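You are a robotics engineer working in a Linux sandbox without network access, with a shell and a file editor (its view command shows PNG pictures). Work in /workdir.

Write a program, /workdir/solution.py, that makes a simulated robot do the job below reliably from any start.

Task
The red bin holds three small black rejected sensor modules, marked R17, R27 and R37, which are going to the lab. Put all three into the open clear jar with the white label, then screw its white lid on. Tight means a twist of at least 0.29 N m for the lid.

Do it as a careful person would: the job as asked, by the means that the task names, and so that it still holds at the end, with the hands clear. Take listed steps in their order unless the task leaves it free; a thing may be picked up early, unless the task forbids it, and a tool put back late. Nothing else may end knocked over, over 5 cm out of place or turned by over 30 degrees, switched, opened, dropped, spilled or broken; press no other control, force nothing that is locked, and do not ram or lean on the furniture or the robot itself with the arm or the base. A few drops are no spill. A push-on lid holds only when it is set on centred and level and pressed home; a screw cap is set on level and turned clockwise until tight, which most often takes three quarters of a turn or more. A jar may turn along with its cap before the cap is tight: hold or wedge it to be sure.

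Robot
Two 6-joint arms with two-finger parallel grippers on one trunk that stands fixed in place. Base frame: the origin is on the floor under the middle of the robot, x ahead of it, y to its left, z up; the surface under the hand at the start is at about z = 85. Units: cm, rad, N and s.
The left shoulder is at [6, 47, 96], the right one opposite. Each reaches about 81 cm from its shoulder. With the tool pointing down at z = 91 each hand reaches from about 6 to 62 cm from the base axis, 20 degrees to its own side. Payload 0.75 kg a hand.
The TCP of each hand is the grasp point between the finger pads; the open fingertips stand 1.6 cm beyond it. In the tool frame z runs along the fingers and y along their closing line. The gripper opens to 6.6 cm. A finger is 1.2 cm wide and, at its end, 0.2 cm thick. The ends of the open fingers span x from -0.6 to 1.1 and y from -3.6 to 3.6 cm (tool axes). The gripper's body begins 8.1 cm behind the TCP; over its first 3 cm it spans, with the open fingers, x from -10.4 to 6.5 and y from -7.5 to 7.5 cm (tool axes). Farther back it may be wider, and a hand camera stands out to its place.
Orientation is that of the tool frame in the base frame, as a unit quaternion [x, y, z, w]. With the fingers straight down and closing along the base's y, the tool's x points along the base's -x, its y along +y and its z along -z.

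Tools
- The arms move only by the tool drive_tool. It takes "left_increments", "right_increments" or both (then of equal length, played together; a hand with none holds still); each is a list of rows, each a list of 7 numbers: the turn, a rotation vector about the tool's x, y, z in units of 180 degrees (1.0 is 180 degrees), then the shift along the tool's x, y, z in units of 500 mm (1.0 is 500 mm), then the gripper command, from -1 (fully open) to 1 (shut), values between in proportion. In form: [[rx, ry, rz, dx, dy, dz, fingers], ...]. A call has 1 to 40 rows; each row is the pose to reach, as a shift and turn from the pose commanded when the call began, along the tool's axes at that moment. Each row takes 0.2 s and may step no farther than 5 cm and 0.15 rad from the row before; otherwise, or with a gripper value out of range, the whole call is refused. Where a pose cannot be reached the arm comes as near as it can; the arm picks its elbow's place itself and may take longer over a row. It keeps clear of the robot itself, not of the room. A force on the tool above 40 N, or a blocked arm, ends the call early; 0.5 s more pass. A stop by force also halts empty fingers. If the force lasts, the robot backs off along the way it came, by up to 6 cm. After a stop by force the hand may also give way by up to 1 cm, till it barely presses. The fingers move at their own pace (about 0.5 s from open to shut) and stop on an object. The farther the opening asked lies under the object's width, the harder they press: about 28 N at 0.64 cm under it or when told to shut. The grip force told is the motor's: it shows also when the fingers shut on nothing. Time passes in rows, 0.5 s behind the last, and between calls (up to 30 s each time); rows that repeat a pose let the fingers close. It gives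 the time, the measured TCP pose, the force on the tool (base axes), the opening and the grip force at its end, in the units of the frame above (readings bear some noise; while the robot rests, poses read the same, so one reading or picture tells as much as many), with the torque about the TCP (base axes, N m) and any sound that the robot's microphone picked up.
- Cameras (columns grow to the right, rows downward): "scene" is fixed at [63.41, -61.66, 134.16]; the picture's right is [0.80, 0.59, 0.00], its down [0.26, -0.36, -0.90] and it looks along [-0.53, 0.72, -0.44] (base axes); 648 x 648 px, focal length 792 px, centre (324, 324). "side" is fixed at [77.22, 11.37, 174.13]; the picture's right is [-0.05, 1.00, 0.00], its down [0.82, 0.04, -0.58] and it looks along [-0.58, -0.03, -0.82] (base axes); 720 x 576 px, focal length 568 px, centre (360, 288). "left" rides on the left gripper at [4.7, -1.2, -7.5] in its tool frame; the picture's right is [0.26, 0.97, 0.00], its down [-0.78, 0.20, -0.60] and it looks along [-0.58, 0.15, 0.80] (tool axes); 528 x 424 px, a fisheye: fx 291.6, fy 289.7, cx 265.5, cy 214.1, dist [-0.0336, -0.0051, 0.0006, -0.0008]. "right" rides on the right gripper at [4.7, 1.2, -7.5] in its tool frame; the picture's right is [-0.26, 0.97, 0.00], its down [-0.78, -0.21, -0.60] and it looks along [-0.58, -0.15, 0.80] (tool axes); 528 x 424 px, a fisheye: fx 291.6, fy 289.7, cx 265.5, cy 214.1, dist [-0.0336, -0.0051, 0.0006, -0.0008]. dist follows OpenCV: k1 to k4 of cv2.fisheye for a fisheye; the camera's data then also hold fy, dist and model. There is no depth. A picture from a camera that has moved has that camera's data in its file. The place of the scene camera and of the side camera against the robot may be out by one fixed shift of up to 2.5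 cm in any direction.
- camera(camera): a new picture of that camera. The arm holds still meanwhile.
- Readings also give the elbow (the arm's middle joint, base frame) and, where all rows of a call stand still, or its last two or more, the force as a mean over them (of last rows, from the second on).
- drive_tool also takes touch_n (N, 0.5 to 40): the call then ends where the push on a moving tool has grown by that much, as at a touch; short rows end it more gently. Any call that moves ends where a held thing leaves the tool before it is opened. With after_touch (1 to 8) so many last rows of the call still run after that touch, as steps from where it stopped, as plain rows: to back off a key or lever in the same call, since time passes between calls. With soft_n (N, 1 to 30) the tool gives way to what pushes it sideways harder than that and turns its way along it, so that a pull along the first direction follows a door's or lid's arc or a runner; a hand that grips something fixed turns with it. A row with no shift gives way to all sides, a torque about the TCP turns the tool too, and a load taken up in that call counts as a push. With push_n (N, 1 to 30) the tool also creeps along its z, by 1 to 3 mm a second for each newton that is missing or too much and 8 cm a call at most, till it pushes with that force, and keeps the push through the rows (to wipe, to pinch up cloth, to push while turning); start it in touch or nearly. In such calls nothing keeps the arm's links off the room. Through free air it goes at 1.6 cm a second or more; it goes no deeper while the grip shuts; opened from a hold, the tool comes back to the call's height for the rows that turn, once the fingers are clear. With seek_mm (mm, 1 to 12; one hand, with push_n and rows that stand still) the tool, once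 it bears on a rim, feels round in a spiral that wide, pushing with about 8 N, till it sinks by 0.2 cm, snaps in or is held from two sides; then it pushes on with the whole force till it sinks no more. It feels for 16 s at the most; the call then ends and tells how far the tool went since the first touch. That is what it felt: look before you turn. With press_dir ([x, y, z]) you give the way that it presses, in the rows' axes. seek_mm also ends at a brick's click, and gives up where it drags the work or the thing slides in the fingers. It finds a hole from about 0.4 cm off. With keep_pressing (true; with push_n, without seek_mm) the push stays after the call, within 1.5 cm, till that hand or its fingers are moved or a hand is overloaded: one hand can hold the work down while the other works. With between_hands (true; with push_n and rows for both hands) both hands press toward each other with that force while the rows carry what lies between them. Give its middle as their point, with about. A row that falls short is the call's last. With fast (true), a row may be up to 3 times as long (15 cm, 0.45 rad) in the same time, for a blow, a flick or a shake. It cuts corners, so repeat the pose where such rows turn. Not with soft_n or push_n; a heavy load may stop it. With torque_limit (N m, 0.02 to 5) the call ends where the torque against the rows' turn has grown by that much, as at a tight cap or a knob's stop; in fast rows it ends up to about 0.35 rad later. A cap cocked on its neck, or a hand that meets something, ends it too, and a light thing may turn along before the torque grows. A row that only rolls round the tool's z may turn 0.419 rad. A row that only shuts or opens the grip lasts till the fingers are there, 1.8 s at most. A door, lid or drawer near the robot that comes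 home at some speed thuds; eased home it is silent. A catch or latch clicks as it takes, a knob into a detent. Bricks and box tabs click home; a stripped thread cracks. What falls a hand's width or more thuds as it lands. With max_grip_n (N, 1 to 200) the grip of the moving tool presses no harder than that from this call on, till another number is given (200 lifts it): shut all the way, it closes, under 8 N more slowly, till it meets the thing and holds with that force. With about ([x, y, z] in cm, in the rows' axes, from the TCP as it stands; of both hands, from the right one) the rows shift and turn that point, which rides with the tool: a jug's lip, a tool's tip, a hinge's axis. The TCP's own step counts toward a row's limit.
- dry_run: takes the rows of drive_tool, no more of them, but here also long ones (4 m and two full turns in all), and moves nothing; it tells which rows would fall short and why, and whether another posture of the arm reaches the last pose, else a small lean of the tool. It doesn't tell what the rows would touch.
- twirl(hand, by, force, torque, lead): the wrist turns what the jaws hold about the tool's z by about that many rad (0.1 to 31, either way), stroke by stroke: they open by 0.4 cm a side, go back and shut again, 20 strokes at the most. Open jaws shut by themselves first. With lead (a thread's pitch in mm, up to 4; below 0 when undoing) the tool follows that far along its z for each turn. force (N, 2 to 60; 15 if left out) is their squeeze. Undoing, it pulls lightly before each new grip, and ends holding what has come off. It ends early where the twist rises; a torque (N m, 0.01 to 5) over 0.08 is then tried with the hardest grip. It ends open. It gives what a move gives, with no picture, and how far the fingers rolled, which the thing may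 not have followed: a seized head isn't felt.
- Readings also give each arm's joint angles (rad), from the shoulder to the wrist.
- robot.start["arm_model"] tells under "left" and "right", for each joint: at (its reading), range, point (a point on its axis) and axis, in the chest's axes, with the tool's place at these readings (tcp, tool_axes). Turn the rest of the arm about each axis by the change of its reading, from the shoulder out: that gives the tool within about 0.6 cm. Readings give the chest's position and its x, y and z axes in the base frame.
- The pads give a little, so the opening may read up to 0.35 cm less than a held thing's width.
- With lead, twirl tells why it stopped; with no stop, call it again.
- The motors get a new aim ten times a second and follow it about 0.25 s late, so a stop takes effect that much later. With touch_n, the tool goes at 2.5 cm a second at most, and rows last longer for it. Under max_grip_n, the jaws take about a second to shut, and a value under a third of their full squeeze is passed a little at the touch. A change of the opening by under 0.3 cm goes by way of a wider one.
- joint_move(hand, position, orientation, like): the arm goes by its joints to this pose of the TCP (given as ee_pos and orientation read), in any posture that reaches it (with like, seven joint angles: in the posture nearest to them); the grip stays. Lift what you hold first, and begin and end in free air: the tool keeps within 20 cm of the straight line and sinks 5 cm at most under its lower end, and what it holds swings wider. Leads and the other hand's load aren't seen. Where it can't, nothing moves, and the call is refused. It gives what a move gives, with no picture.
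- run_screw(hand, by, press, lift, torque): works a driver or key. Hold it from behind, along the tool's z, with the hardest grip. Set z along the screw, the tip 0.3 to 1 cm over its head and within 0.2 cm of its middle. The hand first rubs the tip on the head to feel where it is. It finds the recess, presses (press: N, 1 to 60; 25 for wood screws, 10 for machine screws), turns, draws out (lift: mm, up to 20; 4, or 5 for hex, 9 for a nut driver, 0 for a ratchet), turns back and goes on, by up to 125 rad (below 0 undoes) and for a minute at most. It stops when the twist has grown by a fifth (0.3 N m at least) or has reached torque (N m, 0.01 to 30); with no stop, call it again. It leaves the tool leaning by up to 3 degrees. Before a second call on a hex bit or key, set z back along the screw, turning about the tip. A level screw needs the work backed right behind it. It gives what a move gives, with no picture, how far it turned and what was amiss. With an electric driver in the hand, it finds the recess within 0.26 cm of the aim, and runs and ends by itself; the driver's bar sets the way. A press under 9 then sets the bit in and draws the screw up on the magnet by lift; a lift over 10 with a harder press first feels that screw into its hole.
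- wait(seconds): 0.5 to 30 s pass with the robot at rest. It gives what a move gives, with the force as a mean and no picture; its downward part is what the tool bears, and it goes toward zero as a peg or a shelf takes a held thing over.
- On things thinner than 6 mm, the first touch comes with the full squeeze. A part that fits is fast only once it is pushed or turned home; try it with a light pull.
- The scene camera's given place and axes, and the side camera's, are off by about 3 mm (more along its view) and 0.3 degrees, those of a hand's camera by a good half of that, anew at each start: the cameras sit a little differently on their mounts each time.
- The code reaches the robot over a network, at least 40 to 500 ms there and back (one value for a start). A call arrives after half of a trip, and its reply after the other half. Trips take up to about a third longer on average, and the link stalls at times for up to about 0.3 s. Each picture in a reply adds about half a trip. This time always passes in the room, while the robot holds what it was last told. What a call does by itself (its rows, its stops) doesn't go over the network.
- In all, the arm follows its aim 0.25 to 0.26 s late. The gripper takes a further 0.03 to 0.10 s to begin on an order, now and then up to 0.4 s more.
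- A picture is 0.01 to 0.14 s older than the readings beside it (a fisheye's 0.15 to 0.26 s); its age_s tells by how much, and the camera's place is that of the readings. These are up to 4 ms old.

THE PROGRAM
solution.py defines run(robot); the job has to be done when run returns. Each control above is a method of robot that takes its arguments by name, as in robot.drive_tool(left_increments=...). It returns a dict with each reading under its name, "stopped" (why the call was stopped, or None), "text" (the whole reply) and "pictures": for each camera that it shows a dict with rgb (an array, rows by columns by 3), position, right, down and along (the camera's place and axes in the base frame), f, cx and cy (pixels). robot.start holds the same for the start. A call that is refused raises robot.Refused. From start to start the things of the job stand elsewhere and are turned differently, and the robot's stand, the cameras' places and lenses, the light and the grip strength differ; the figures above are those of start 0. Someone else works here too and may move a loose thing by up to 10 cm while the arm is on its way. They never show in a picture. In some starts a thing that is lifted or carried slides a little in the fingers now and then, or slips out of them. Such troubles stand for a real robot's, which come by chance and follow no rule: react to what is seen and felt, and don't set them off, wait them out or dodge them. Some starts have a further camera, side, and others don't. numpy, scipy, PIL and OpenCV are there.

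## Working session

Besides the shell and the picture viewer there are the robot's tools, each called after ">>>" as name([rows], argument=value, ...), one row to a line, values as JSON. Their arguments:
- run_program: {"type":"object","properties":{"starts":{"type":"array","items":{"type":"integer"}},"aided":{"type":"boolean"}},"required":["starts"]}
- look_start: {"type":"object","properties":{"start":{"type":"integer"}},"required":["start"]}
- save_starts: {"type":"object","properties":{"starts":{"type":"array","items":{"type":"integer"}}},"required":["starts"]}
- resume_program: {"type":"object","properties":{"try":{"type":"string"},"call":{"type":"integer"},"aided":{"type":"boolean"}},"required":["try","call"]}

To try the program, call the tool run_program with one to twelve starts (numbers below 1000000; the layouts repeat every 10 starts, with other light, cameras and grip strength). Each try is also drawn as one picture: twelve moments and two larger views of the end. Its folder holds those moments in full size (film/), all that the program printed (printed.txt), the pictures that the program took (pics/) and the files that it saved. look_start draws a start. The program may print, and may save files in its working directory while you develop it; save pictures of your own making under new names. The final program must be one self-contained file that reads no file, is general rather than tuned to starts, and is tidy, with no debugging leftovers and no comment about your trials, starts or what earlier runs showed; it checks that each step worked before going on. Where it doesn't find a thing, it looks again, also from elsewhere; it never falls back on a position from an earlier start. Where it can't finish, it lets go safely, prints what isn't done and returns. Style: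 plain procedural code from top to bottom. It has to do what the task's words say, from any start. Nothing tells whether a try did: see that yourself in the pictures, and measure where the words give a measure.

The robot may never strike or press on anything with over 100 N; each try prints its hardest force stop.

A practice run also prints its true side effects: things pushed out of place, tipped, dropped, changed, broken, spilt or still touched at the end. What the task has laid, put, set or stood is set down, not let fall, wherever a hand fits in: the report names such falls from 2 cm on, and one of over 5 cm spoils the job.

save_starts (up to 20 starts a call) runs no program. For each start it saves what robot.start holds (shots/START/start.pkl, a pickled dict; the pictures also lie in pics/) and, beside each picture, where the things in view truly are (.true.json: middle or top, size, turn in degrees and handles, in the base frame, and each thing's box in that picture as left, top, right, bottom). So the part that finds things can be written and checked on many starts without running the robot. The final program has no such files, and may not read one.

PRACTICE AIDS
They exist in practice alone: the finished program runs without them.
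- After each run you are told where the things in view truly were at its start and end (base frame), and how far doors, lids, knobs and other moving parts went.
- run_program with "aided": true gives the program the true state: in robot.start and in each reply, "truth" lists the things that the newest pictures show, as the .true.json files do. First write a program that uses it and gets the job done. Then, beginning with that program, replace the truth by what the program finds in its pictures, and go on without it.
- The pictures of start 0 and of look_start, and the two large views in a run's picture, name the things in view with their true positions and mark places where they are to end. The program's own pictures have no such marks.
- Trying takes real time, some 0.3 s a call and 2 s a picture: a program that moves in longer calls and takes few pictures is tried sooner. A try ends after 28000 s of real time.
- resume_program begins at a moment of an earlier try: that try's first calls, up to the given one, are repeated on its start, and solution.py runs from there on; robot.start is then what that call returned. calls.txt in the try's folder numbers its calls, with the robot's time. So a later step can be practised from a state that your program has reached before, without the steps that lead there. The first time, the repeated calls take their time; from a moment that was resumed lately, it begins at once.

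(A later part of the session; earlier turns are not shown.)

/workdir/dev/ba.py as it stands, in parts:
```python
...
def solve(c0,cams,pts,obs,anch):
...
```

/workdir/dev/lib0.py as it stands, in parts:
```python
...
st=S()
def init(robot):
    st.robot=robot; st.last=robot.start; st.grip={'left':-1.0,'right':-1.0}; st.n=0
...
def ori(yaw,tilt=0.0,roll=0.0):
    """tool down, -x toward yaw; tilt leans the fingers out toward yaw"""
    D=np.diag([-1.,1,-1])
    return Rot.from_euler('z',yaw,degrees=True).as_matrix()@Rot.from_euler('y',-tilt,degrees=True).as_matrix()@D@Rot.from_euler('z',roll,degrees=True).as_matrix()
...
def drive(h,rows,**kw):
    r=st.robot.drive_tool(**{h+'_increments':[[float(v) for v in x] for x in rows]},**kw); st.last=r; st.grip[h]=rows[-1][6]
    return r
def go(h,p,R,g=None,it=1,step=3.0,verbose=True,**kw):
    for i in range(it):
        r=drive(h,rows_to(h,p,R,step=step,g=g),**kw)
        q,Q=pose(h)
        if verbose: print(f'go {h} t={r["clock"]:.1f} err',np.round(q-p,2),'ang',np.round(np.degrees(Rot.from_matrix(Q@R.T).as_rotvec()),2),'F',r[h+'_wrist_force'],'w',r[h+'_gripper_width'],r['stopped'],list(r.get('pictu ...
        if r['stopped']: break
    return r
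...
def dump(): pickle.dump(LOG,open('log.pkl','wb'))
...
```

```bash
cd /workdir; cat $(ls -d runs/*_start9 | tail -1)/printed.txt | head -32
```

```text
radius 42 [0.03 0.01 0.45]
[0.  0.  0.3] 1 0 err [-0.04 -0.02 -0.16] later [ 0.01 -0.01  0.05] F [-1.18 -0.35 -5.89] dq [ 0.    0.11  0.34 -0.4 ]
[0.  0.  0.3] 1 0 err [-0.06 -0.03 -0.12] later [0.02 0.01 0.05] F [-1.68 -0.47 -6.39] dq [ 0.    0.4   0.63 -0.92]
[0.  0.  0.3] 1 0 err [-0.12 -0.03 -0.17] later [0.02 0.01 0.05] F [-1.36 -0.43 -6.19] dq [ 0.    0.57  0.74 -1.32]
[0.  0.  0.3] 1 0 err [-0.1  -0.03 -0.16] later [0.06 0.02 0.09] F [-1.42 -0.79 -6.4 ] dq [ 0.    0.57  1.32 -1.95]
[ 0.   0.  -0.3] 1 0 err [-0.03 -0.01  0.25] later [0.02 0.01 0.02] F [ 1.23 -0.29 -1.11] dq [ 0.    0.69  1.43 -1.95]
[ 0.   0.  -0.3] 1 0 err [0.14 0.   0.56] later [-0.02  0.   -0.02] F [9.27 0.71 3.33] dq [ 0.    0.69  1.32 -1.43]
[ 0.   0.  -0.3] 1 0 err [ 0.22 -0.01  0.74] later [-0.03 -0.   -0.03] F [11.72  0.41  3.91] dq [ 0.    0.69  1.03 -0.8 ]
[ 0.   0.  -0.3] 1 0 err [ 0.27 -0.01  0.96] later [-0.06 -0.01 -0.1 ] F [9.14 0.06 5.82] dq [ 0.    0.69  0.74 -0.34]
[ 0.  0. -4.] 4 0 err [0.11 0.04 1.82] later [-0.01  0.01 -0.05] F [-1.63  0.01  8.01] dq [ 0.11  0.57 -5.1   6.88]
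[0. 0. 4.] 4 0 err [-0.06  0.01  0.4 ] later [0.03 0.01 0.05] F [-7.5  -0.98 -4.35] dq [ 0.11  0.57  0.11 -0.11]
[ 0.  0. -4.] 12 0 err [-0.01  0.06  1.7 ] later [ 0.   -0.01 -0.1 ] F [1.6  0.64 7.19] dq [ 0.11  0.52 -5.27  6.7 ]
[0. 0. 4.] 12 0 err [-0.17  0.03  0.18] later [ 0.02 -0.    0.04] F [-4.21  0.23 -5.86] dq [ 0.11  0.52 -0.17  0.  ]
[ 0.  0. -4.] 4 4 err [0.09 0.02 1.75] later [-0.01  0.01 -0.09] F [-0.04 -0.57  7.6 ] dq [ 0.    0.4  -4.98  6.7 ]
[0. 0. 4.] 4 4 err [-0.03  0.    0.35] later [ 0.02 -0.    0.03] F [-5.29 -0.28 -4.76] dq [ 0.    0.4   0.23 -0.23]
[0.3 0.  0. ] 1 0 err [-0.1   0.01  0.67] later [0.03 0.   0.03] F [-10.52  -0.63  -3.12] dq [ 0.11  0.4   0.8  -0.34]
[0.3 0.  0. ] 1 0 err [-0.09  0.02  1.04] later [ 0.02 -0.    0.01] F [-14.3    1.13  -2.07] dq [ 0.11  0.4   1.6  -0.52]
[0.3 0.  0. ] 1 0 err [-0.05  0.03  1.42] later [ 0.04 -0.01  0.01] F [-17.84   0.69  -1.24] dq [ 0.11  0.29  2.52 -0.92]
[-0.3  0.   0. ] 1 0 err [0.29 0.03 1.42] later [-0.03 -0.   -0.04] F [ 0.14 -0.02  6.2 ] dq [ 0.11  0.29  2.41 -0.92]
[-0.3  0.   0. ] 1 0 err [0.25 0.02 0.98] later [-0.03 -0.   -0.04] F [ 6.77 -0.05  6.64] dq [ 0.11  0.17  1.55 -0.63]
[-0.3  0.   0. ] 1 0 err [0.22 0.02 0.52] later [-0.05  0.   -0.04] F [12.65 -0.16  3.89] dq [ 0.11  0.17  0.74 -0.34]
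[0.  0.3 0. ] 1 0 err [ 0.16 -0.09  0.46] later [-0.03  0.02 -0.02] F [10.12 -0.65  2.81] dq [ 0.4   0.29  0.63 -0.34]
[0.  0.3 0. ] 1 0 err [ 0.14 -0.02  0.46] later [-0.02  0.01  0.  ] F [6.54 0.16 0.15] dq [ 0.8   0.29  0.52 -0.34]
[0.  0.3 0. ] 1 0 err [ 0.11 -0.07  0.47] later [-0.01  0.02  0.  ] F [ 4.77 -0.55 -0.25] dq [ 1.2   0.29  0.52 -0.34]
[ 0.  -0.3  0. ] 1 0 err [0.11 0.25 0.47] later [-0.   -0.01 -0.  ] F [4.32 0.44 1.37] dq [ 1.2   0.29  0.4  -0.34]
[ 0.  -0.3  0. ] 1 0 err [0.09 0.31 0.45] later [ 0.01 -0.06  0.02] F [3.66 1.14 0.48] dq [ 0.8   0.29  0.4  -0.34]
[ 0.  -0.3  0. ] 1 0 err [0.08 0.19 0.45] later [-0.01 -0.02 -0.01] F [5.95 0.96 1.76] dq [ 0.23  0.29  0.4  -0.34]
radius 55 [ 0.17 -0.08  0.22]
[0.  0.  0.3] 1 0 err [-0.05 -0.01  0.09] later [ 0.01 -0.01  0.04] F [-9.23 -1.01 -5.71] dq [ 0.    0.11  0.57 -0.57]
[0.  0.  0.3] 1 0 err [-0.04 -0.01  0.29] later [-0.02 -0.06  0.31] F [-11.99  -0.32  -6.21] dq [ 0.    0.23  2.01 -1.78]
[0.  0.  0.3] 1 0 err [-0.05 -0.09  0.76] later [-0.    0.01  0.  ] F [-17.96  -1.04  -5.42] dq [ 0.    0.23  2.81 -2.41]
[0.  0.  0.3] 1 0 err [-0.04 -0.03  0.92] later [0.   0.01 0.02] F [-19.16  -0.61  -5.72] dq [ 0.11  0.34  3.61 -3.09]
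```

```bash
cd /workdir; cat > dev/kin.py <<'E'
JOINTS=[0,1,3,4,5,6]
def chain(m,q):
    R=np.eye(3);t=np.zeros(3);ax=[];pt=[]
    for j,v in zip(JOINTS,q):
        a=np.array(m['axis'][j]);a=a/np.linalg.norm(a);p=np.array(m['point'][j])+[0,0,96]
        ax.append(R@a);pt.append(R@p+t)
        Q=Rot.from_rotvec(a*(v-m['at'][j])).as_matrix(); t=R@(p-Q@p)+t; R=R@Q
    ax=np.array(ax);p=R@(np.array(m['tcp'])+[0,0,96])+t
    T=Rot.from_matrix(np.array(m['tool_axes']).T).as_matrix()
    return p,R@T,np.vstack([np.cross(ax,p-np.array(pt)).T,ax.T])
def ik(m,p,R,q):
    q=np.array(q,float);W=np.array([1,1,1,20,20,20.])
    for i in range(40):
        a,A,J=chain(m,q); e=np.r_[p-a,Rot.from_matrix(R@A.T).as_rotvec()]*W; J=J*W[:,None]
        if np.abs(e).max()<1e-3: break
        d=np.linalg.solve(J.T@J+0.05*np.eye(6),J.T@e); q+=d*min(1,0.3/np.abs(d).max())
    return q,np.abs(e).max()
E
cat > dev/exp5.py <<'E'
def run(robot):
    init(robot); np.set_printoptions(suppress=True,precision=2,linewidth=200)
    rng=np.random.default_rng(0); D=[]
    for h,sg in (('left',-1),('right',1)):
        m=robot.start['arm_model'][h]
        for rad,z,tilt in ((42,104,0),(56,102,20)):
            a=np.radians(25*sg if h=='right' else -45); P=np.array([6+rad*np.cos(a),-47*sg+rad*np.sin(a),z]); R=ori(np.degrees(a),tilt)
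            st.last=robot.joint_move(hand=h,position=list(P),orientation=list(Rot.from_matrix(R).as_quat()))
            q=np.array(st.last[h+'_joint angles'])[JOINTS]; qb,_=ik(m,P,R,q); cp,cR=P,R
            D.append((h,qb,st.last))
            for i in range(12):
                qc=qb+rng.uniform(-1,1,6)*[.05,.05,.06,.1,.1,.2]
                p,Q,_=chain(m,qc); d=cR.T@(p-cp); w=Rot.from_matrix(cR.T@Q).as_rotvec()
                n=int(max(3,np.ceil(np.linalg.norm(w)/.1),np.ceil(np.linalg.norm(d)/1.5)))
                drive(h,[list(w/np.pi*min(k,n)/n)+list(d/50*min(k,n)/n)+[-1] for k in range(1,n+4)]); cp,cR=p,Q
                D.append((h,qc,st.last))
        go(h,[22,-30*sg,112],ori(45*sg),verbose=False)
    pickle.dump((robot.start['arm_model'],D),open('d.pkl','wb'))
E
cat dev/lib0.py dev/kin.py dev/exp5.py > solution.py
```

```text
(no output)
```

>>> run_program(starts=[9,6], aided=true)

```text
start 9: the program ran to its end; ended at 108 s after 54 calls; force stops 0; side effects: none; picture: runs/006_start9/film.png
truly, at the start (base frame, cm): rejected sensor module middle [45.5, 17.6, 85.7], turned -90.0 degrees; nozzle tip jar middle [34.4, -3.6, 89.4], turned -60.0 degrees; rejected sensor module middle [45.6, 13.6, 85.7], turned -90.0 degrees; rejected sensor module middle [45.7, 9.6, 85.7], turned -90.0 degrees; lid middle [40.0, -19.0, 85.7], turned -90.0 degrees; red reject bin middle [45.6, 13.0, 87.5], turned -90.0 degrees; hex key middle [57.6, -11.0, 85.2], turned -70.0 degrees
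truly, at the end (base frame, cm): rejected sensor module middle [45.5, 17.6, 85.7], turned -90.0 degrees; nozzle tip jar middle [34.4, -3.6, 89.4], turned -60.0 degrees; rejected sensor module middle [45.6, 13.6, 85.7], turned -90.0 degrees; rejected sensor module middle [45.7, 9.6, 85.7], turned -90.0 degrees; lid middle [40.0, -19.0, 85.7], turned -90.0 degrees; red reject bin middle [45.6, 13.0, 87.5], turned -90.0 degrees
truly, parts that move: top drawer slides from 0 (shut) to 380 (open) mm: 0 at the start, 0 to 0 on the way, 0 at the end

start 6: the program ran to its end; ended at 104 s after 54 calls; force stops 0; side effects: none; picture: runs/006_start6/film.png
truly, at the start (base frame, cm): rejected sensor module middle [42.9, 22.3, 85.7], turned -90.0 degrees; nozzle tip jar middle [34.6, -5.5, 89.4], turned 17.0 degrees; rejected sensor module middle [43.0, 18.3, 85.7], turned -90.0 degrees; rejected sensor module middle [43.1, 14.3, 85.7], turned -90.0 degrees; lid middle [40.0, -19.0, 85.7], turned -90.0 degrees; red reject bin middle [43.0, 17.7, 87.5], turned -90.0 degrees; hex key middle [55.0, -6.3, 85.2], turned -70.0 degrees; green module tray middle [57.8, -21.3, 85.4], turned -90.0 degrees; sensor module middle [53.8, -33.4, 85.7], turned -90.0 degrees; sensor module middle [61.8, -15.9, 85.7], turned -90.0 degrees; foam swab middle [61.3, -2.6, 85.4], turned -75.0 degrees; sensor module middle [61.8, -19.5, 85.7], turned -90.0 degrees
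truly, at the end (base frame, cm): rejected sensor module middle [42.9, 22.3, 85.7], turned -90.0 degrees; nozzle tip jar middle [34.6, -5.5, 89.4], turned 17.0 degrees; rejected sensor module middle [43.0, 18.3, 85.7], turned -90.0 degrees; rejected sensor module middle [43.1, 14.3, 85.7], turned -90.0 degrees; lid middle [40.0, -19.0, 85.7], turned -90.0 degrees; red reject bin middle [43.0, 17.7, 87.5], turned -90.0 degrees; sensor module middle [53.8, -33.4, 85.7], turned -90.0 degrees; sensor module middle [53.8, -37.0, 85.7], turned -90.0 degrees; sensor module middle [53.8, -40.6, 85.7], turned -90.0 degrees; sensor module middle [53.8, -44.2, 85.7], turned -90.0 degrees
truly, parts that move: top drawer slides from 0 (shut) to 380 (open) mm: 0 at the start, 0 to 0 on the way, 0 at the end
```

```bash
cd /workdir/dev; cat > a5.py <<'E'
from cam import *
exec(open('kin.py').read())
np.set_printoptions(suppress=True,precision=2,linewidth=200)
for f in sorted(glob.glob('../runs/006*/d.pkl')):
    M,D=pickle.load(open(f,'rb'))
    for h in('left','right'):
        E=[];T=[];dq=[];prev=None;fe=[]
        for hh,qc,r in D:
            if hh!=h: continue
            q=np.array(r[h+'_joint angles'])[JOINTS]; p,R,J=chain(M[h],q)
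            fe.append(np.r_[p-r[h+'_ee_pos'],np.degrees(Rot.from_matrix(R@Rot.from_quat(r[h+'_orientation']).as_matrix().T).as_rotvec())])
            E.append(np.degrees(qc-q)); T.append(J.T@np.r_[np.array(r[h+'_wrist_force'])/100,r[h+'_ft_torque']]); dq.append(np.degrees(q-prev) if prev is not None else q*0); prev=q
        E,T,dq=map(np.array,(E,T,dq)); print(f,h,'fk err',np.mean(fe,0),np.std(fe,0))
        for j in range(6):
            a=np.polyfit(T[:,j],E[:,j],1); up=dq[:,j]>.3; dn=dq[:,j]<-.3; A=np.arange(26)<13
            print('  j',j,'lag~tau',a,'res %.2f'%np.std(E[:,j]-np.polyval(a,T[:,j])),' | '.join('up %.2f+-%.2f dn %.2f+-%.2f'%(E[up&S,j].mean(),E[up&S,j].std(),E[dn&S,j].mean(),E[dn&S,j].std()) for S in(A,~A)))
E
python a5.py
```

```text
../runs/006_start6/d.pkl left fk err [ 0.    0.   -0.    0.01  0.01 -0.  ] [0.02 0.03 0.03 0.07 0.05 0.06]
  j 0 lag~tau [-0.16  0.02] res 0.12 up 0.16+-0.09 dn -0.10+-0.04 | up 0.08+-0.04 dn -0.15+-0.08
  j 1 lag~tau [-0.13 -1.18] res 0.86 up -0.22+-0.08 dn -2.09+-0.08 | up -0.41+-0.11 dn -2.62+-0.06
  j 2 lag~tau [-0.07 -0.33] res 0.27 up -0.07+-0.17 dn -0.78+-0.13 | up 0.00+-0.26 dn -0.61+-0.14
  j 3 lag~tau [-0.49 -0.02] res 0.16 up 0.16+-0.10 dn -0.18+-0.10 | up 0.12+-0.17 dn -0.06+-0.11
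  j 4 lag~tau [-0.02 -0.07] res 0.28 up 0.18+-0.15 dn -0.15+-0.15 | up 0.05+-0.15 dn -0.40+-0.22
  j 5 lag~tau [-4.2  -0.01] res 0.22 up 0.36+-0.09 dn -0.11+-0.03 | up 0.16+-0.15 dn -0.24+-0.22
../runs/006_start6/d.pkl right fk err [ 0.   -0.01 -0.01 -0.01  0.01 -0.01] [0.02 0.02 0.04 0.05 0.07 0.06]
  j 0 lag~tau [-0.31 -0.  ] res 0.11 up 0.16+-0.05 dn -0.14+-0.04 | up 0.14+-0.07 dn -0.08+-0.04
  j 1 lag~tau [-0.19 -1.2 ] res 0.86 up -0.24+-0.09 dn -2.23+-0.08 | up -0.37+-0.14 dn -2.45+-0.00
  j 2 lag~tau [-0.08 -0.33] res 0.24 up -0.04+-0.13 dn -0.60+-0.07 | up -0.11+-0.22 dn -0.62+-0.38
  j 3 lag~tau [-0.81  0.  ] res 0.15 up 0.16+-0.08 dn -0.14+-0.15 | up 0.27+-0.12 dn -0.14+-0.12
  j 4 lag~tau [-0.03 -0.09] res 0.22 up 0.21+-0.14 dn -0.16+-0.14 | up 0.09+-0.09 dn -0.23+-0.22
  j 5 lag~tau [-2.38 -0.01] res 0.26 up 0.21+-0.12 dn -0.34+-0.12 | up 0.27+-0.14 dn -0.19+-0.09
../runs/006_start9/d.pkl left fk err [-0.01  0.01 -0.    0.02 -0.    0.  ] [0.03 0.03 0.03 0.06 0.07 0.07]
  j 0 lag~tau [-0.29  0.04] res 0.12 up 0.16+-0.10 dn -0.18+-0.07 | up 0.12+-0.10 dn -0.05+-0.03
  j 1 lag~tau [-0.17 -1.13] res 0.92 up -0.16+-0.06 dn -2.13+-0.06 | up -0.35+-0.20 dn -2.65+-0.16
  j 2 lag~tau [-0.08 -0.37] res 0.35 up -0.10+-0.12 dn -0.85+-0.20 | up -0.07+-0.31 dn -0.65+-0.54
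  j 3 lag~tau [-0.31 -0.  ] res 0.17 up 0.20+-0.13 dn -0.14+-0.16 | up 0.08+-0.10 dn -0.09+-0.10
  j 4 lag~tau [-0.02  0.02] res 0.34 up 0.39+-0.11 dn -0.16+-0.10 | up 0.08+-0.34 dn -0.28+-0.32
  j 5 lag~tau [-4.7   0.01] res 0.18 up 0.24+-0.15 dn -0.21+-0.20 | up 0.25+-0.09 dn -0.16+-0.06
../runs/006_start9/d.pkl right fk err [-0.   -0.   -0.    0.02  0.01  0.  ] [0.03 0.03 0.04 0.07 0.06 0.07]
  j 0 lag~tau [-0.25 -0.03] res 0.12 up 0.16+-0.09 dn -0.16+-0.06 | up 0.07+-0.08 dn -0.15+-0.15
  j 1 lag~tau [-0.22 -1.14] res 0.89 up -0.13+-0.10 dn -2.28+-0.16 | up -0.27+-0.12 dn -2.52+-0.00
  j 2 lag~tau [-0.09 -0.44] res 0.31 up 0.08+-0.21 dn -0.92+-0.20 | up -0.17+-0.25 dn -0.72+-0.22
  j 3 lag~tau [-0.36  0.01] res 0.16 up 0.19+-0.09 dn -0.08+-0.13 | up 0.15+-0.18 dn -0.05+-0.11
  j 4 lag~tau [-0.02 -0.11] res 0.24 up 0.04+-0.13 dn -0.11+-0.19 | up 0.06+-0.24 dn -0.20+-0.27
  j 5 lag~tau [-4.39 -0.04] res 0.20 up 0.15+-0.10 dn -0.19+-0.21 | up 0.21+-0.11 dn -0.30+-0.13
```

```bash
cd /workdir; cat > dev/mot.py <<'E'
import numpy as np, cv2, pickle, time
from types import SimpleNamespace
from scipy.spatial.transform import Rotation
Rot=Rotation
JOINTS=[0,1,3,4,5,6]
LAG_MID=np.radians([0,-1.3,-0.36,0,0,0])
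LAG_HALF=np.radians([0.12,0.98,0.30,0.13,0.16,0.2])
OPEN=6.6
world=SimpleNamespace(robot=None,reading=None)
arms={}
LOG=[]
def turn(v): return Rotation.from_rotvec(v).as_matrix()
def rotvec(R): return Rotation.from_matrix(R).as_rotvec()
def aim(yaw,tilt=0.0,roll=0.0):
    return turn([0,0,np.radians(yaw)])@turn([0,-np.radians(tilt),0])@np.diag([-1.,1,-1])@turn([0,0,np.radians(roll)])
def setup(robot,model,cal=None):
    world.robot=robot; world.reading=robot.start
    np.set_printoptions(suppress=True,precision=2,linewidth=200)
    for h in('left','right'):
        m=model[h]; ax=np.array(m['axis'])[JOINTS]
        arms[h]=SimpleNamespace(name=h,axes=ax/np.linalg.norm(ax,axis=1,keepdims=True),points=np.array(m['point'])[JOINTS]+[0,0,96],at=np.array(m['at'])[JOINTS],
            limits=np.array(m['range'])[JOINTS],tcp=np.array(m['tcp'])+[0,0,96],tool=Rotation.from_matrix(np.array(m['tool_axes']).T).as_matrix(),
            offsets=np.radians(cal[h][0]) if cal else np.zeros(6),shift=np.array(cal[h][1],float) if cal else np.zeros(3),slack=LAG_MID.copy(),
            grip=-1.0 if robot.start[h+'_grip_force']<3 else 1.0)
        if robot.start[h+'_grip_force']<3: arms[h].grip=float(np.clip(1-2*robot.start[h+'_gripper_width']/OPEN,-1,1))
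    return arms['left'],arms['right']
def forward(a,q):
    R,t,axes,points=np.eye(3),np.zeros(3),[],[]
    for ax,pt,Q in zip(a.axes,a.points,turn(a.axes*(q-a.at)[:,None])):
        axes.append(R@ax); points.append(R@pt+t)
        t=t+R@(pt-Q@pt); R=R@Q
    p=R@a.tcp+t
    return p,R@a.tool,np.vstack([np.cross(axes,p-np.array(points)).T,np.array(axes).T])
def inverse(a,p,R,q):
    q=np.array(q,float); W=np.array([1,1,1,20,20,20.])
    for _ in range(40):
        p0,R0,J=forward(a,q+a.offsets); e=np.r_[p-p0-a.shift,rotvec(R@R0.T)]*W; J=J*W[:,None]
        if np.abs(e).max()<5e-3: break
        d=np.linalg.solve(J.T@J+0.3*np.eye(6),J.T@e)
        q=np.clip(q+d*min(1,0.3/np.abs(d).max()),a.limits[:,0]+.03,a.limits[:,1]-.03)
    return q,np.abs(e).max()
def joints(a): return np.array(world.reading[a.name+'_joint angles'])[JOINTS]
def pose(a):
    p,R,_=forward(a,joints(a)+a.offsets); return p+a.shift,R
def width(a): return world.reading[a.name+'_gripper_width']
def send(a,cmds,**kw):
    p0,R0,_=forward(a,joints(a)+a.slack); rows=[]
    for c in cmds:
        p,R,_=forward(a,c); rows.append([float(v) for v in (*rotvec(R0.T@R)/np.pi,*R0.T@(p-p0)/50,a.grip)])
    world.reading=world.robot.drive_tool(**{a.name+'_increments':rows},**kw)
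    return world.reading['stopped']
def follow(a,path,contact=False,hold=3,**kw):
    q0=prev=joints(a); side=np.zeros(6); cmds=[]
    for q in path:
        go_=np.abs(q-prev)>np.radians(0.05); side=np.where(go_,np.sign(q-prev),side); prev=np.where(go_,q,prev)
        cmds.append(q+LAG_MID+side*LAG_HALF)
    cmds+=[cmds[-1]]*hold
    if not contact: cmds.append(path[-1]+LAG_MID)
    stop=send(a,cmds,**kw); q=joints(a)
    if contact: a.slack=cmds[-1]-q
    else:
        moved=(q-q0)*side>np.radians(0.15)
        a.slack=np.where(moved,LAG_MID,LAG_MID+side*np.minimum((path[-1]-q)*side,0))
    if stop: a.slack=LAG_MID.copy()
    return stop
def line(a,p,R,step):
    p0,R0=pose(a); w=rotvec(R@R0.T); n=int(np.clip(np.ceil(max(np.linalg.norm(p-p0)/step,np.linalg.norm(w)/0.09)),1,34))
    q=joints(a); path=[]
    for s in np.arange(1,n+1)/n:
        q,e=inverse(a,p0+(p-p0)*s,turn(w*s)@R0,q); path.append(q)
    if e>0.3: print('  IK short',e)
    return path
def move(a,p,R,step=2.5,tol=None,contact=False,v=True,**kw):
    p=np.array(p,float); errs=[]
    for i in range(5 if tol else 1):
        stop=follow(a,line(a,p,R,step),contact=contact,**kw); p1,R1=pose(a); errs.append(p1-p)
        if stop or not tol or np.abs(p1-p).max()<tol: break
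    if v: print(f'move {a.name} t={world.reading["clock"]:.0f}',p,'err',*errs,'ang',np.degrees(rotvec(R1@R.T)),'w',width(a),stop or '')
    return stop
def swing(a,p,R,q=None):
    q0=joints(a); q1,e=inverse(a,np.array(p,float),R,q0 if q is None else q)
    if e>0.3: print('  IK short',e)
    n=int(np.ceil(np.sum(np.abs(q1-q0)*[22,22,18,10,12,10]))); n=max(n,2)
    path=[q0+(q1-q0)*s for s in np.arange(1,n+1)/n]
    for i in range(0,n,34): stop=follow(a,path[i:i+34])
    p1,R1=pose(a); print(f'swing {a.name} t={world.reading["clock"]:.0f}',np.array(p),'err',p1-p,'ang',np.degrees(rotvec(R1@R.T)),stop or '')
def seed(a,p,tilt):
    b=np.arctan2(p[1]-a.points[0][1],p[0]-a.points[0][0])*a.axes[0][2]
    return np.array([b,0.2,1.5,0,1.4-np.radians(tilt),0])
def heading(a,p): return np.degrees(np.arctan2(p[1]-a.points[0][1],p[0]-a.points[0][0]))
def fingers(a,w,n=1,**kw):
    a.grip=float(np.clip(1-2*w/OPEN,-1,1)); send(a,[joints(a)+a.slack]*n,**kw)
    print('fingers',a.name,width(a),world.reading[a.name+'_grip_force'],world.reading['stopped'] or '',extra())
def extra(r=None):
    r=r or world.reading
    return [l for l in r['text'].split('\n') if not l.startswith(('left','right','chest','clock'))]
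def pic(c,tag=''):
    r=world.robot.camera(camera=c); LOG.append(dict(tag=tag,cam=c,reply=r,last=world.reading)); return r['pictures'][c]
def dump(): pickle.dump(LOG,open('log.pkl','wb'))
def truth(r,name): return [t for t in r['truth'] if t['name']==name]
def show(names=('rejected sensor module','nozzle tip jar','lid'),cam='side'):
    r=world.robot.camera(camera=cam)
    print('   TRUTH',' '.join(f"{t['name'][:3]}{t['centre']}/{t['yaw']:.0f}/{t['tilt']}" for t in r['truth'] if t['name'] in names)); return r
CAL={9:{'right':([0.6,-0.88,1.73,-0.56,-0.67,-2.4],[-0.67,-0.08,0]),'left':([0.85,-0.41,1.67,-2.91,-1.22,-1.23],[-0.68,0.15,0])},
6:{'right':([-0.65,-0.54,-0.27,3.12,1.98,-4.53],[0.1,-0.59,0]),'left':([-0.31,1.08,-0.5,-0.14,0.71,1.47],[-0.28,0.05,0])},
3:{'right':([0.65,0.5,0.04,-2.58,1.12,0.42],[-0.09,-0.11,0.2]),'left':([-0.7,0.41,0.17,1.97,-2.08,-2.18],[-0.26,0.03,0.2])}}
def devsetup(robot,s): return setup(robot,pickle.load(open(f'/workdir/shots/{s}/start.pkl','rb'))['arm_model'],CAL[s])
E
cat > dev/exp6.py <<'E'
def run(robot):
    L,Rt=devsetup(robot,9)
    swing(Rt,[22,-28,112],aim(45))
    mods=sorted([t['centre'] for t in truth(robot.start,'rejected sensor module')],key=lambda c:c[1]); J=np.array(truth(robot.start,'nozzle tip jar')[0]['centre'])
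    for k,m in enumerate(mods):
        R=aim(0,10)
        fingers(L,3.2)
        swing(L,[m[0],m[1],96],R)
        move(L,[m[0]-.3,m[1],89],R,tol=.1); pic('left')
        move(L,[m[0]-.3,m[1],86.2],R,step=.5,contact=True); z=pose(L)[0][2]
        move(L,[m[0]-.3,m[1],z+.15],R,tol=.1);pic('left')
        fingers(L,0,max_grip_n=12)
        move(L,[m[0]-.3,m[1],98],R); pic('left'); show()
        R=aim(-60,8)
        swing(L,[J[0],J[1],98],R); move(L,[J[0],J[1],97],R,tol=.1); pic('left')
        if k==0:
            move(L,[J[0],J[1],95.6],R,tol=.1); pic('left')
        else:
            for z in np.arange(94.5,92.4,-0.5):
                move(L,[J[0],J[1],z],R,step=.5)
                show()
                if k==1 and z<94.1: break
            pic('left'); pic('scene')
        w=width(L)
        fingers(L,w+.6); print(extra(robot.wait(seconds=1))); show(); pic('left')
        fingers(L,1.0)
        move(L,[J[0],J[1],99],R,step=1); show()
    dump()
E
cat dev/mot.py dev/exp6.py > solution.py
```

```text
(no output)
```

>>> run_program(starts=[9], aided=true)

```text
start 9: the program ran to its end; ended at 215 s after 119 calls; force stops 0; side effects: reject is still touched; picture: runs/007_start9/film.png
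truly, at the start (base frame, cm): rejected sensor module middle [45.5, 17.6, 85.7], turned -90.0 degrees; nozzle tip jar middle [34.4, -3.6, 89.4], turned -60.0 degrees; rejected sensor module middle [45.6, 13.6, 85.7], turned -90.0 degrees; rejected sensor module middle [45.7, 9.6, 85.7], turned -90.0 degrees; lid middle [40.0, -19.0, 85.7], turned -90.0 degrees; red reject bin middle [45.6, 13.0, 87.5], turned -90.0 degrees; hex key middle [57.6, -11.0, 85.2], turned -70.0 degrees
truly, at the end (base frame, cm): rejected sensor module middle [34.6, -3.1, 97.0], turned -149.0 degrees; nozzle tip jar middle [34.5, -3.6, 89.4], turned -60.0 degrees; rejected sensor module middle [34.5, -3.4, 86.7], turned -176.0 degrees; rejected sensor module middle [34.9, -3.2, 85.8], turned -152.0 degrees; lid middle [40.0, -19.0, 85.7], turned -90.0 degrees; red reject bin middle [45.6, 13.0, 87.5], turned -90.0 degrees; hex key middle [57.6, -11.0, 85.2], turned -70.0 degrees; foam swab middle [63.9, -7.3, 85.4], turned -75.0 degrees; sensor module middle [64.4, -20.6, 85.7], turned -90.0 degrees; green module tray middle [60.4, -26.0, 85.4], turned -90.0 degrees; top drawer middle [44.4, 19.6, 70.6], slid to 0.0 (shut 0.0, open 38.0); sensor module middle [64.4, -24.2, 85.7], turned -90.0 degrees; sensor module middle [64.4, -27.8, 85.7], turned -90.0 degrees; sensor module middle [64.4, -31.4, 85.7], turned -90.0 degrees; sensor module middle [56.4, -38.1, 85.7], turned -90.0 degrees; sensor module middle [60.4, -38.1, 85.7], turned -90.0 degrees
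truly, parts that move: top drawer slides from 0 (shut) to 380 (open) mm: 0 at the start, 0 to 0 on the way, 0 at the end; middle drawer slides from 0 (shut) to 380 (open) mm: 0 at the start, 0 to 0 on the way, 0 at the end
t t=159 [45.2 17.6 89. ] err [ 0.12 -0.02  0.26] [-0.12 -0.01  0.1 ] [ 0.11 -0.02  0.03] [-0.05 -0.    0.01] ang [0.02 0.15 0.03] w 3.23 
move left t=162 [45.2 17.6 86.2] err [ 0.11 -0.01  0.46] ang [-0.01 -0.29  0.22] w 3.26 
move left t=165 [45.2  17.6  86.81] err [-0.01 -0.02 -0.14] [-0.1   0.06 -0.07] ang [0.17 0.21 0.02] w 3.22 
fingers left 1.45 10.3  []
move left t=170 [45.2 17.6 98. ] err [ 0.05  0.1  -0.26] ang [0.34 0.32 0.13] w 1.45 
   TRUTH rej[45.4, 17.2, 96.9]/-88/0 noz[34.4, -3.6, 89.4]/-60/0 rej[34.4, -3.4, 86.7]/-176/0 rej[34.8, -3.3, 85.8]/-152/0 lid[40.0, -19.0, 85.7]/-90/0
swing left t=182 [34.4 -3.6 98. ] err [-0.09 -0.06 -0.64] ang [ 0.66  0.47 -0.15] 
move left t=191 [34.4 -3.6 97. ] err [ 0.2   0.03 -0.35] [-0.07 -0.02 -0.63] [ 0.02 -0.05  1.27] [-0.11  0.02 -0.77] [-0.09 -0.02 -0.2 ] ang [ 0.03  0.06 -0.08] w 1.45 
move left t=194 [34.4 -3.6 94.5] err [0.02 0.02 0.28] ang [-0.36 -0.17  0.03] w 1.45 
   TRUTH rej[34.8, -3.2, 93.8]/-149/1 noz[34.4, -3.6, 89.4]/-60/0 rej[34.4, -3.4, 86.7]/-176/0 rej[34.8, -3.3, 85.8]/-152/0 lid[40.0, -19.0, 85.7]/-90/0
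move left t=196 [34.4 -3.6 94. ] err [ 0.1  -0.03  0.15] ang [-0.06 -0.13  0.04] w 1.45 
   TRUTH rej[34.8, -3.3, 93.1]/-149/2 noz[34.5, -3.6, 89.4]/-60/1 rej[34.4, -3.4, 86.8]/-176/1 rej[34.8, -3.3, 85.9]/-152/1 lid[40.0, -19.0, 85.7]/-90/0
move left t=198 [34.4 -3.6 93.5] err [-0.02  0.05 -0.25] ang [0.15 0.19 0.03] w 1.45 
   TRUTH rej[34.7, -3.2, 92.3]/-149/2 noz[34.7, -3.6, 89.5]/-60/3 rej[34.5, -3.4, 86.9]/-176/3 rej[34.9, -3.3, 85.9]/-152/3 lid[40.0, -19.0, 85.7]/-90/0
move left t=200 [34.4 -3.6 93. ] err [0.04 0.07 0.28] ang [ 0.04 -0.07  0.03] w 1.45 
   TRUTH rej[34.8, -3.2, 92.3]/-149/2 noz[34.7, -3.6, 89.5]/-60/3 rej[34.5, -3.4, 86.9]/-176/3 rej[34.9, -3.2, 85.9]/-152/3 lid[40.0, -19.0, 85.7]/-90/0
move left t=202 [34.4 -3.6 92.5] err [ 0.08 -0.23  0.75] ang [-0.85 -0.58 -0.08] w 1.43 
   TRUTH rej[34.9, -3.5, 92.3]/-149/1 noz[34.8, -3.7, 89.5]/-60/4 rej[34.6, -3.4, 86.9]/-176/3 rej[34.9, -3.3, 85.9]/-152/4 lid[40.0, -19.0, 85.7]/-90/0
fingers left 1.5 0.1  []
[]
   TRUTH rej[34.8, -3.5, 92.5]/-149/1 noz[34.8, -3.6, 89.7]/-60/3 rej[34.6, -3.4, 87.0]/-176/3 rej[35.0, -3.2, 86.1]/-152/3 lid[40.0, -19.0, 85.7]/-90/0
fingers left 1.43 9.4  []
move left t=214 [34.4 -3.6 99. ] err [-0.01  0.04 -1.04] ang [0.99 0.7  0.24] w 1.44 
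   TRUTH rej[34.6, -3.1, 97.0]/-149/3 noz[34.5, -3.6, 89.4]/-60/0 rej[34.5, -3.4, 86.7]/-176/0 rej[34.9, -3.2, 85.8]/-152/0 lid[40.0, -19.0, 85.7]/-90/0
```

```bash
cd /workdir; cat $(ls -d runs/*_start9 | tail -1)/printed.txt | head -45
```

```text
swing right t=11 [ 22 -28 112] err [-0.02 -0.13  0.15] ang [-0.07 -0.45 -0.  ] 
fingers left 3.19 0.0  []
swing left t=20 [45.7  9.6 96. ] err [ 0.06  0.18 -0.55] ang [0.53 0.3  0.16] 
move left t=22 [45.4  9.6 89. ] err [-0.04  0.03 -0.04] ang [ 0.15 -0.05 -0.14] w 3.19 
move left t=24 [45.4  9.6 86.2] err [ 0.09 -0.2   0.57] ang [-0.38 -0.29 -0.11] w 3.2 
move left t=33 [45.4   9.6  86.92] err [ 0.04 -0.18  0.09] [-0.04  0.08 -0.17] [-0.04 -0.02 -0.19] [ 0.04  0.02 -0.17] [-0.04  0.01  0.2 ] ang [-0.01 -0.08  0.25] w 3.22 
fingers left 1.45 10.2  []
move left t=38 [45.4  9.6 98. ] err [-0.05  0.11 -0.08] ang [ 0.05  0.08 -0.11] w 1.45 
   TRUTH rej[45.5, 17.6, 85.7]/-90/0 noz[34.4, -3.6, 89.4]/-60/0 rej[45.6, 13.6, 85.7]/-90/0 rej[45.4, 9.4, 96.7]/-89/0 lid[40.0, -19.0, 85.7]/-90/0
swing left t=46 [34.4 -3.6 98. ] err [ 0.1  -0.11 -0.2 ] ang [ 0.3  -0.18 -0.01] 
move left t=54 [34.4 -3.6 97. ] err [-0.05  0.03 -0.55] [0.11 0.04 1.55] [ 0.04 -0.01 -0.11] [-0.01  0.04 -1.21] [0.08 0.01 0.84] ang [-0.46 -0.35  0.05] w 1.45 
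move left t=63 [34.4 -3.6 95.6] err [-0.03  0.08 -0.77] [ 0.02 -0.05  0.37] [-0.13 -0.06  0.36] [ 0.06  0.11 -0.28] [ 0.01 -0.    0.36] ang [-0.19 -0.01  0.02] w 1.45 
fingers left 2.03 0.1  ['heard: thud']
[]
   TRUTH rej[45.5, 17.6, 85.7]/-90/0 noz[34.4, -3.6, 89.4]/-60/0 rej[45.6, 13.6, 85.7]/-90/0 rej[34.8, -3.3, 85.8]/-151/0 lid[40.0, -19.0, 85.7]/-90/0
fingers left 1.44 0.0  []
move left t=71 [34.4 -3.6 99. ] err [ 0.02 -0.01 -0.88] ang [0.8  0.56 0.01] w 1.02 
   TRUTH rej[45.5, 17.6, 85.7]/-90/0 noz[34.4, -3.6, 89.4]/-60/0 rej[45.6, 13.6, 85.7]/-90/0 rej[34.8, -3.3, 85.8]/-151/0 lid[40.0, -19.0, 85.7]/-90/0
fingers left 3.21 0.0  []
swing left t=83 [45.6 13.6 96. ] err [-0.08  0.15  0.12] ang [ 0.14 -0.08 -0.08] 
move left t=92 [45.3 13.6 89. ] err [-0.04 -0.09  0.34] [ 0.17 -0.02 -0.11] [-0.14 -0.01 -0.1 ] [0.12 0.04 0.06] [-0.06 -0.04 -0.07] ang [-0.14  0.17  0.05] w 3.21 
move left t=95 [45.3 13.6 86.2] err [ 0.29 -0.01  0.46] ang [ 0.16 -0.56  0.3 ] w 3.21 
move left t=100 [45.3  13.6  86.81] err [ 0.05 -0.08 -0.13] [ 0.11  0.08 -0.05] [-0.05 -0.06 -0.08] ang [ 0.03 -0.    0.15] w 3.21 
fingers left 1.46 10.1  []
move left t=105 [45.3 13.6 98. ] err [ 0.11 -0.05 -0.1 ] ang [-0.1  -0.25 -0.13] w 1.46 
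   TRUTH rej[45.5, 17.6, 85.7]/-90/0 noz[34.4, -3.6, 89.4]/-60/0 rej[45.5, 13.2, 96.9]/-89/0 rej[34.8, -3.3, 85.8]/-151/0 lid[40.0, -19.0, 85.7]/-90/0
swing left t=116 [34.4 -3.6 98. ] err [0.   0.02 0.4 ] ang [-0.39 -0.12  0.02] 
move left t=125 [34.4 -3.6 97. ] err [ 0.1   0.05 -0.82] [-0.13  0.05  0.29] [-0.08 -0.04  0.73] [ 0.01  0.05 -0.21] [ 0.05 -0.02 -0.02] ang [-0.02  0.03  0.03] w 1.46 
move left t=128 [34.4 -3.6 94.5] err [ 0.1  -0.11 -0.76] ang [0.48 0.31 0.03] w 1.46 
   TRUTH rej[45.5, 17.6, 85.7]/-90/0 noz[34.6, -3.7, 89.5]/-60/3 rej[34.9, -3.4, 92.7]/-149/2 rej[34.8, -3.3, 85.9]/-151/3 lid[40.0, -19.0, 85.7]/-90/0
move left t=130 [34.4 -3.6 94. ] err [-0.03  0.05  0.23] ang [-0.05 -0.26 -0.07] w 1.46 
   TRUTH rej[45.5, 17.6, 85.7]/-90/0 noz[34.4, -3.6, 89.4]/-60/0 rej[34.8, -3.3, 93.4]/-149/1 rej[34.8, -3.3, 85.8]/-151/0 lid[40.0, -19.0, 85.7]/-90/0
fingers left 2.06 0.0  []
[]
   TRUTH rej[45.5, 17.6, 85.7]/-90/0 noz[34.5, -3.6, 89.4]/-60/1 rej[34.4, -3.4, 86.8]/-176/1 rej[34.8, -3.3, 85.9]/-152/1 lid[40.0, -19.0, 85.7]/-90/0
fingers left 1.41 0.9  []
move left t=138 [34.4 -3.6 99. ] err [0.   0.02 0.03] ang [-0.39 -0.13 -0.04] w 0.9 
   TRUTH rej[45.5, 17.6, 85.7]/-90/0 noz[34.4, -3.6, 89.4]/-60/0 rej[34.4, -3.4, 86.7]/-176/0 rej[34.8, -3.3, 85.8]/-152/0 lid[40.0, -19.0, 85.7]/-90/0
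fingers left 3.23 0.0  []
swing left t=152 [45.5 17.6 96. ] err [-0.02 -0.07  0.11] ang [-0.13 -0.35  0.02] 
move left t=159 [45.2 17.6 89. ] err [ 0.12 -0.02  0.26] [-0.12 -0.01  0.1 ] [ 0.11 -0.02  0.03] [-0.05 -0.    0.01] ang [0.02 0.15 0.03] w 3.23 
move left t=162 [45.2 17.6 86.2] err [ 0.11 -0.01  0.46] ang [-0.01 -0.29  0.22] w 3.26 
move left t=165 [45.2  17.6  86.81] err [-0.01 -0.02 -0.14] [-0.1   0.06 -0.07] ang [0.17 0.21 0.02] w 3.22 
fingers left 1.45 10.3  []
move left t=170 [45.2 17.6 98. ] err [ 0.05  0.1  -0.26] ang [0.34 0.32 0.13] w 1.45 
```

```bash
cd /workdir; cat > dev/exp7.py <<'E'
def dry(a,p,R):
    p0,R0,_=forward(a,joints(a)+a.slack); q,_=inverse(a,np.array(p,float),R,joints(a)); p1,R1,_=forward(a,q)
    w=rotvec(R0.T@R1); d=R0.T@(p1-p0)
    return world.robot.dry_run(**{a.name+'_increments':[[*map(float,w/np.pi),*map(float,d/50),a.grip]]})['text']
def run(robot):
    L,Rt=devsetup(robot,9); N=('nozzle tip jar','lid')
    J=np.array(truth(robot.start,'nozzle tip jar')[0]['centre']); C=np.array(truth(robot.start,'lid')[0]['centre'])
    swing(L,[22,25,108],aim(-55))
    R=aim(20)
    swing(Rt,[C[0],C[1],95],R); move(Rt,[C[0],C[1],89],R,tol=.1); pic('right')
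    move(Rt,[C[0],C[1],86.1],R,step=.5,contact=True); z=pose(Rt)[0][2]
    move(Rt,[C[0],C[1],z+.25],R,tol=.1);pic('right')
    fingers(Rt,0); show(N); pic('right')
    move(Rt,[C[0],C[1],99],R); show(N); pic('right')
    # left holds
    hd=heading(L,J); RL=aim(hd,76); z=RL[:,2]; G=np.array([J[0],J[1],90.4])-0.3*z; u=np.array([z[0],z[1],0])/np.hypot(*z[:2])
    swing(L,G-9*u+[0,0,6],RL,seed(L,G,76)); move(L,G-7*u,RL,tol=.15); pic('left'); move(L,G-3.5*u,RL,tol=.15); pic('left'); move(L,G,RL,step=.7,tol=.1); pic('left'); show(N)
    fingers(L,0); show(N); pic('left'); pic('scene'); pic('side'); print(joints(L))
    R=aim(hd)
    swing(Rt,[C[0],C[1],99],R)
    move(Rt,[J[0],J[1],97.5],R); move(Rt,[J[0],J[1],96.5],R,tol=.1); show(N); pic('right'); pic('left'); pic('scene')
    for roll in range(-150,91,15): print(roll,dry(Rt,[J[0],J[1],94.2],aim(hd,0,roll))[:200])
    dump()
E
cat dev/mot.py dev/exp7.py > solution.py
```

```text
(no output)
```

>>> run_program(starts=[9], aided=true)

```text
start 9: the program ran to its end; ended at 87 s after 64 calls; force stops 0; side effects: tip jar/cap on the floor; tip jar is still touched; picture: runs/008_start9/film.png
truly, at the start (base frame, cm): rejected sensor module middle [45.5, 17.6, 85.7], turned -90.0 degrees; nozzle tip jar middle [34.4, -3.6, 89.4], turned -60.0 degrees; rejected sensor module middle [45.6, 13.6, 85.7], turned -90.0 degrees; rejected sensor module middle [45.7, 9.6, 85.7], turned -90.0 degrees; lid middle [40.0, -19.0, 85.7], turned -90.0 degrees; red reject bin middle [45.6, 13.0, 87.5], turned -90.0 degrees; hex key middle [57.6, -11.0, 85.2], turned -70.0 degrees
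truly, at the end (base frame, cm): rejected sensor module middle [45.5, 17.6, 85.7], turned -90.0 degrees; nozzle tip jar middle [36.0, -4.0, 89.5], turned -43.0 degrees; rejected sensor module middle [45.6, 13.6, 85.7], turned -90.0 degrees; rejected sensor module middle [45.7, 9.6, 85.7], turned -90.0 degrees; red reject bin middle [45.6, 13.0, 87.5], turned -90.0 degrees; hex key middle [57.6, -11.0, 85.2], turned -70.0 degrees; foam swab middle [63.9, -7.3, 85.4], turned -75.0 degrees; top drawer middle [44.4, 19.6, 70.6], slid to 0.0 (shut 0.0, open 38.0); sensor module middle [64.4, -20.6, 85.7], turned -90.0 degrees; green module tray middle [60.4, -26.0, 85.4], turned -90.0 degrees; antistatic dust brush middle [70.1, -28.5, 85.4], turned -78.0 degrees; middle drawer middle [43.8, 19.6, 53.3], slid to 0.0 (shut 0.0, open 38.0)
truly, parts that move: top drawer slides from 0 (shut) to 380 (open) mm: 0 at the start, 0 to 0 on the way, 0 at the end; middle drawer slides from 0 (shut) to 380 (open) mm: 0 at the start, 0 to 0 on the way, 0 at the end
swing left t=10 [ 22  25 108] err [ 0.04  0.01 -0.03] ang [ 0.06  0.05 -0.04] 
swing right t=18 [ 40. -19.  95.] err [-0.02  0.23 -0.11] ang [-0.07 -0.   -0.07] 
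move right t=22 [ 40. -19.  89.] err [ 0.1  -0.07  0.05] [-0.06 -0.09  0.05] ang [-0.18  0.13  0.34] w 6.6 
move right t=25 [ 40.  -19.   86.1] err [0.09 0.03 0.41] ang [ 0.19 -0.31 -0.4 ] w 6.6 
move right t=30 [ 40.   -19.    86.76] err [-0.02 -0.05 -0.17] [ 0.01  0.08 -0.17] [-0.04 -0.05 -0.  ] ang [-0.17  0.21  0.14] w 6.6 
fingers right 4.91 33.2  []
   TRUTH noz[34.4, -3.6, 89.4]/-60/0 lid[40.1, -19.6, 85.8]/-90/0
move right t=35 [ 40. -19.  99.] err [-0.14 -0.03 -0.02] ang [ 0.15  0.18 -0.4 ] w 4.91 
   TRUTH noz[34.4, -3.6, 89.4]/-60/0 lid[39.9, -19.6, 98.1]/-90/1
swing left t=49 [29.85  4.5  96.47] err [-0.17 -0.11 -0.15] ang [0.09 0.41 0.01] 
move left t=51 [30.83  2.76 90.47] err [0.08 0.1  0.09] ang [ 0.07 -0.13  0.02] w 6.58 
move left t=55 [32.54 -0.29 90.47] err [ 0.08 -0.16 -0.16] [-0.01  0.   -0.07] ang [0.09 0.06 0.01] w 6.58 
move left t=65 [34.26 -3.35 90.47] err [0.02 0.11 0.29] [-0.14 -0.12 -0.11] [ 0.19  0.06 -0.06] [-0.09 -0.05 -0.12] [0.02 0.   0.21] ang [-0.4  -0.13  0.07] w 6.58 
   TRUTH noz[35.7, -4.2, 89.4]/-44/0 lid[39.9, -19.6, 98.3]/-90/1
fingers left 5.32 33.3  []
   TRUTH noz[36.0, -4.0, 89.4]/-42/0 lid[39.9, -19.6, 98.3]/-90/1
[ 1.03  0.53  1.92  0.03 -0.64  0.04]
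swing right t=72 [ 40. -19.  99.] err [-0.1   0.13  0.12] ang [-0.11  0.1   7.39] stopped in row 16 (right hand): the held thing left the tool; the commanded pose is now the measured one
move right t=74 [34.4 -3.6 97.5] err [-0.02  0.01 -0.31] ang [-0.1   0.45  0.18] w 0.0 
move right t=83 [34.4 -3.6 96.5] err [ 0.06 -0.03 -0.3 ] [-0.14  0.05 -0.42] [ 0.    0.11 -0.1 ] [ 0.   -0.17  0.21] [0.03 0.01 0.51] ang [ 0.5  -0.09 -0.23] w 0.0 
   TRUTH noz[36.0, -4.0, 89.5]/-43/0
-150 every row is in reach
-135 every row is in reach
-120 every row is in reach
-105 every row is in reach
-90 every row is in reach
-75 every row is in reach
-60 every row is in reach
-45 every row is in reach
-30 every row is in reach
-15 every row is in reach
0 every row is in reach
15 every row is in reach
30 every row is in reach
45 every row is in reach
60 every row is in reach
75 every row is in reach
90 every row is in reach
```

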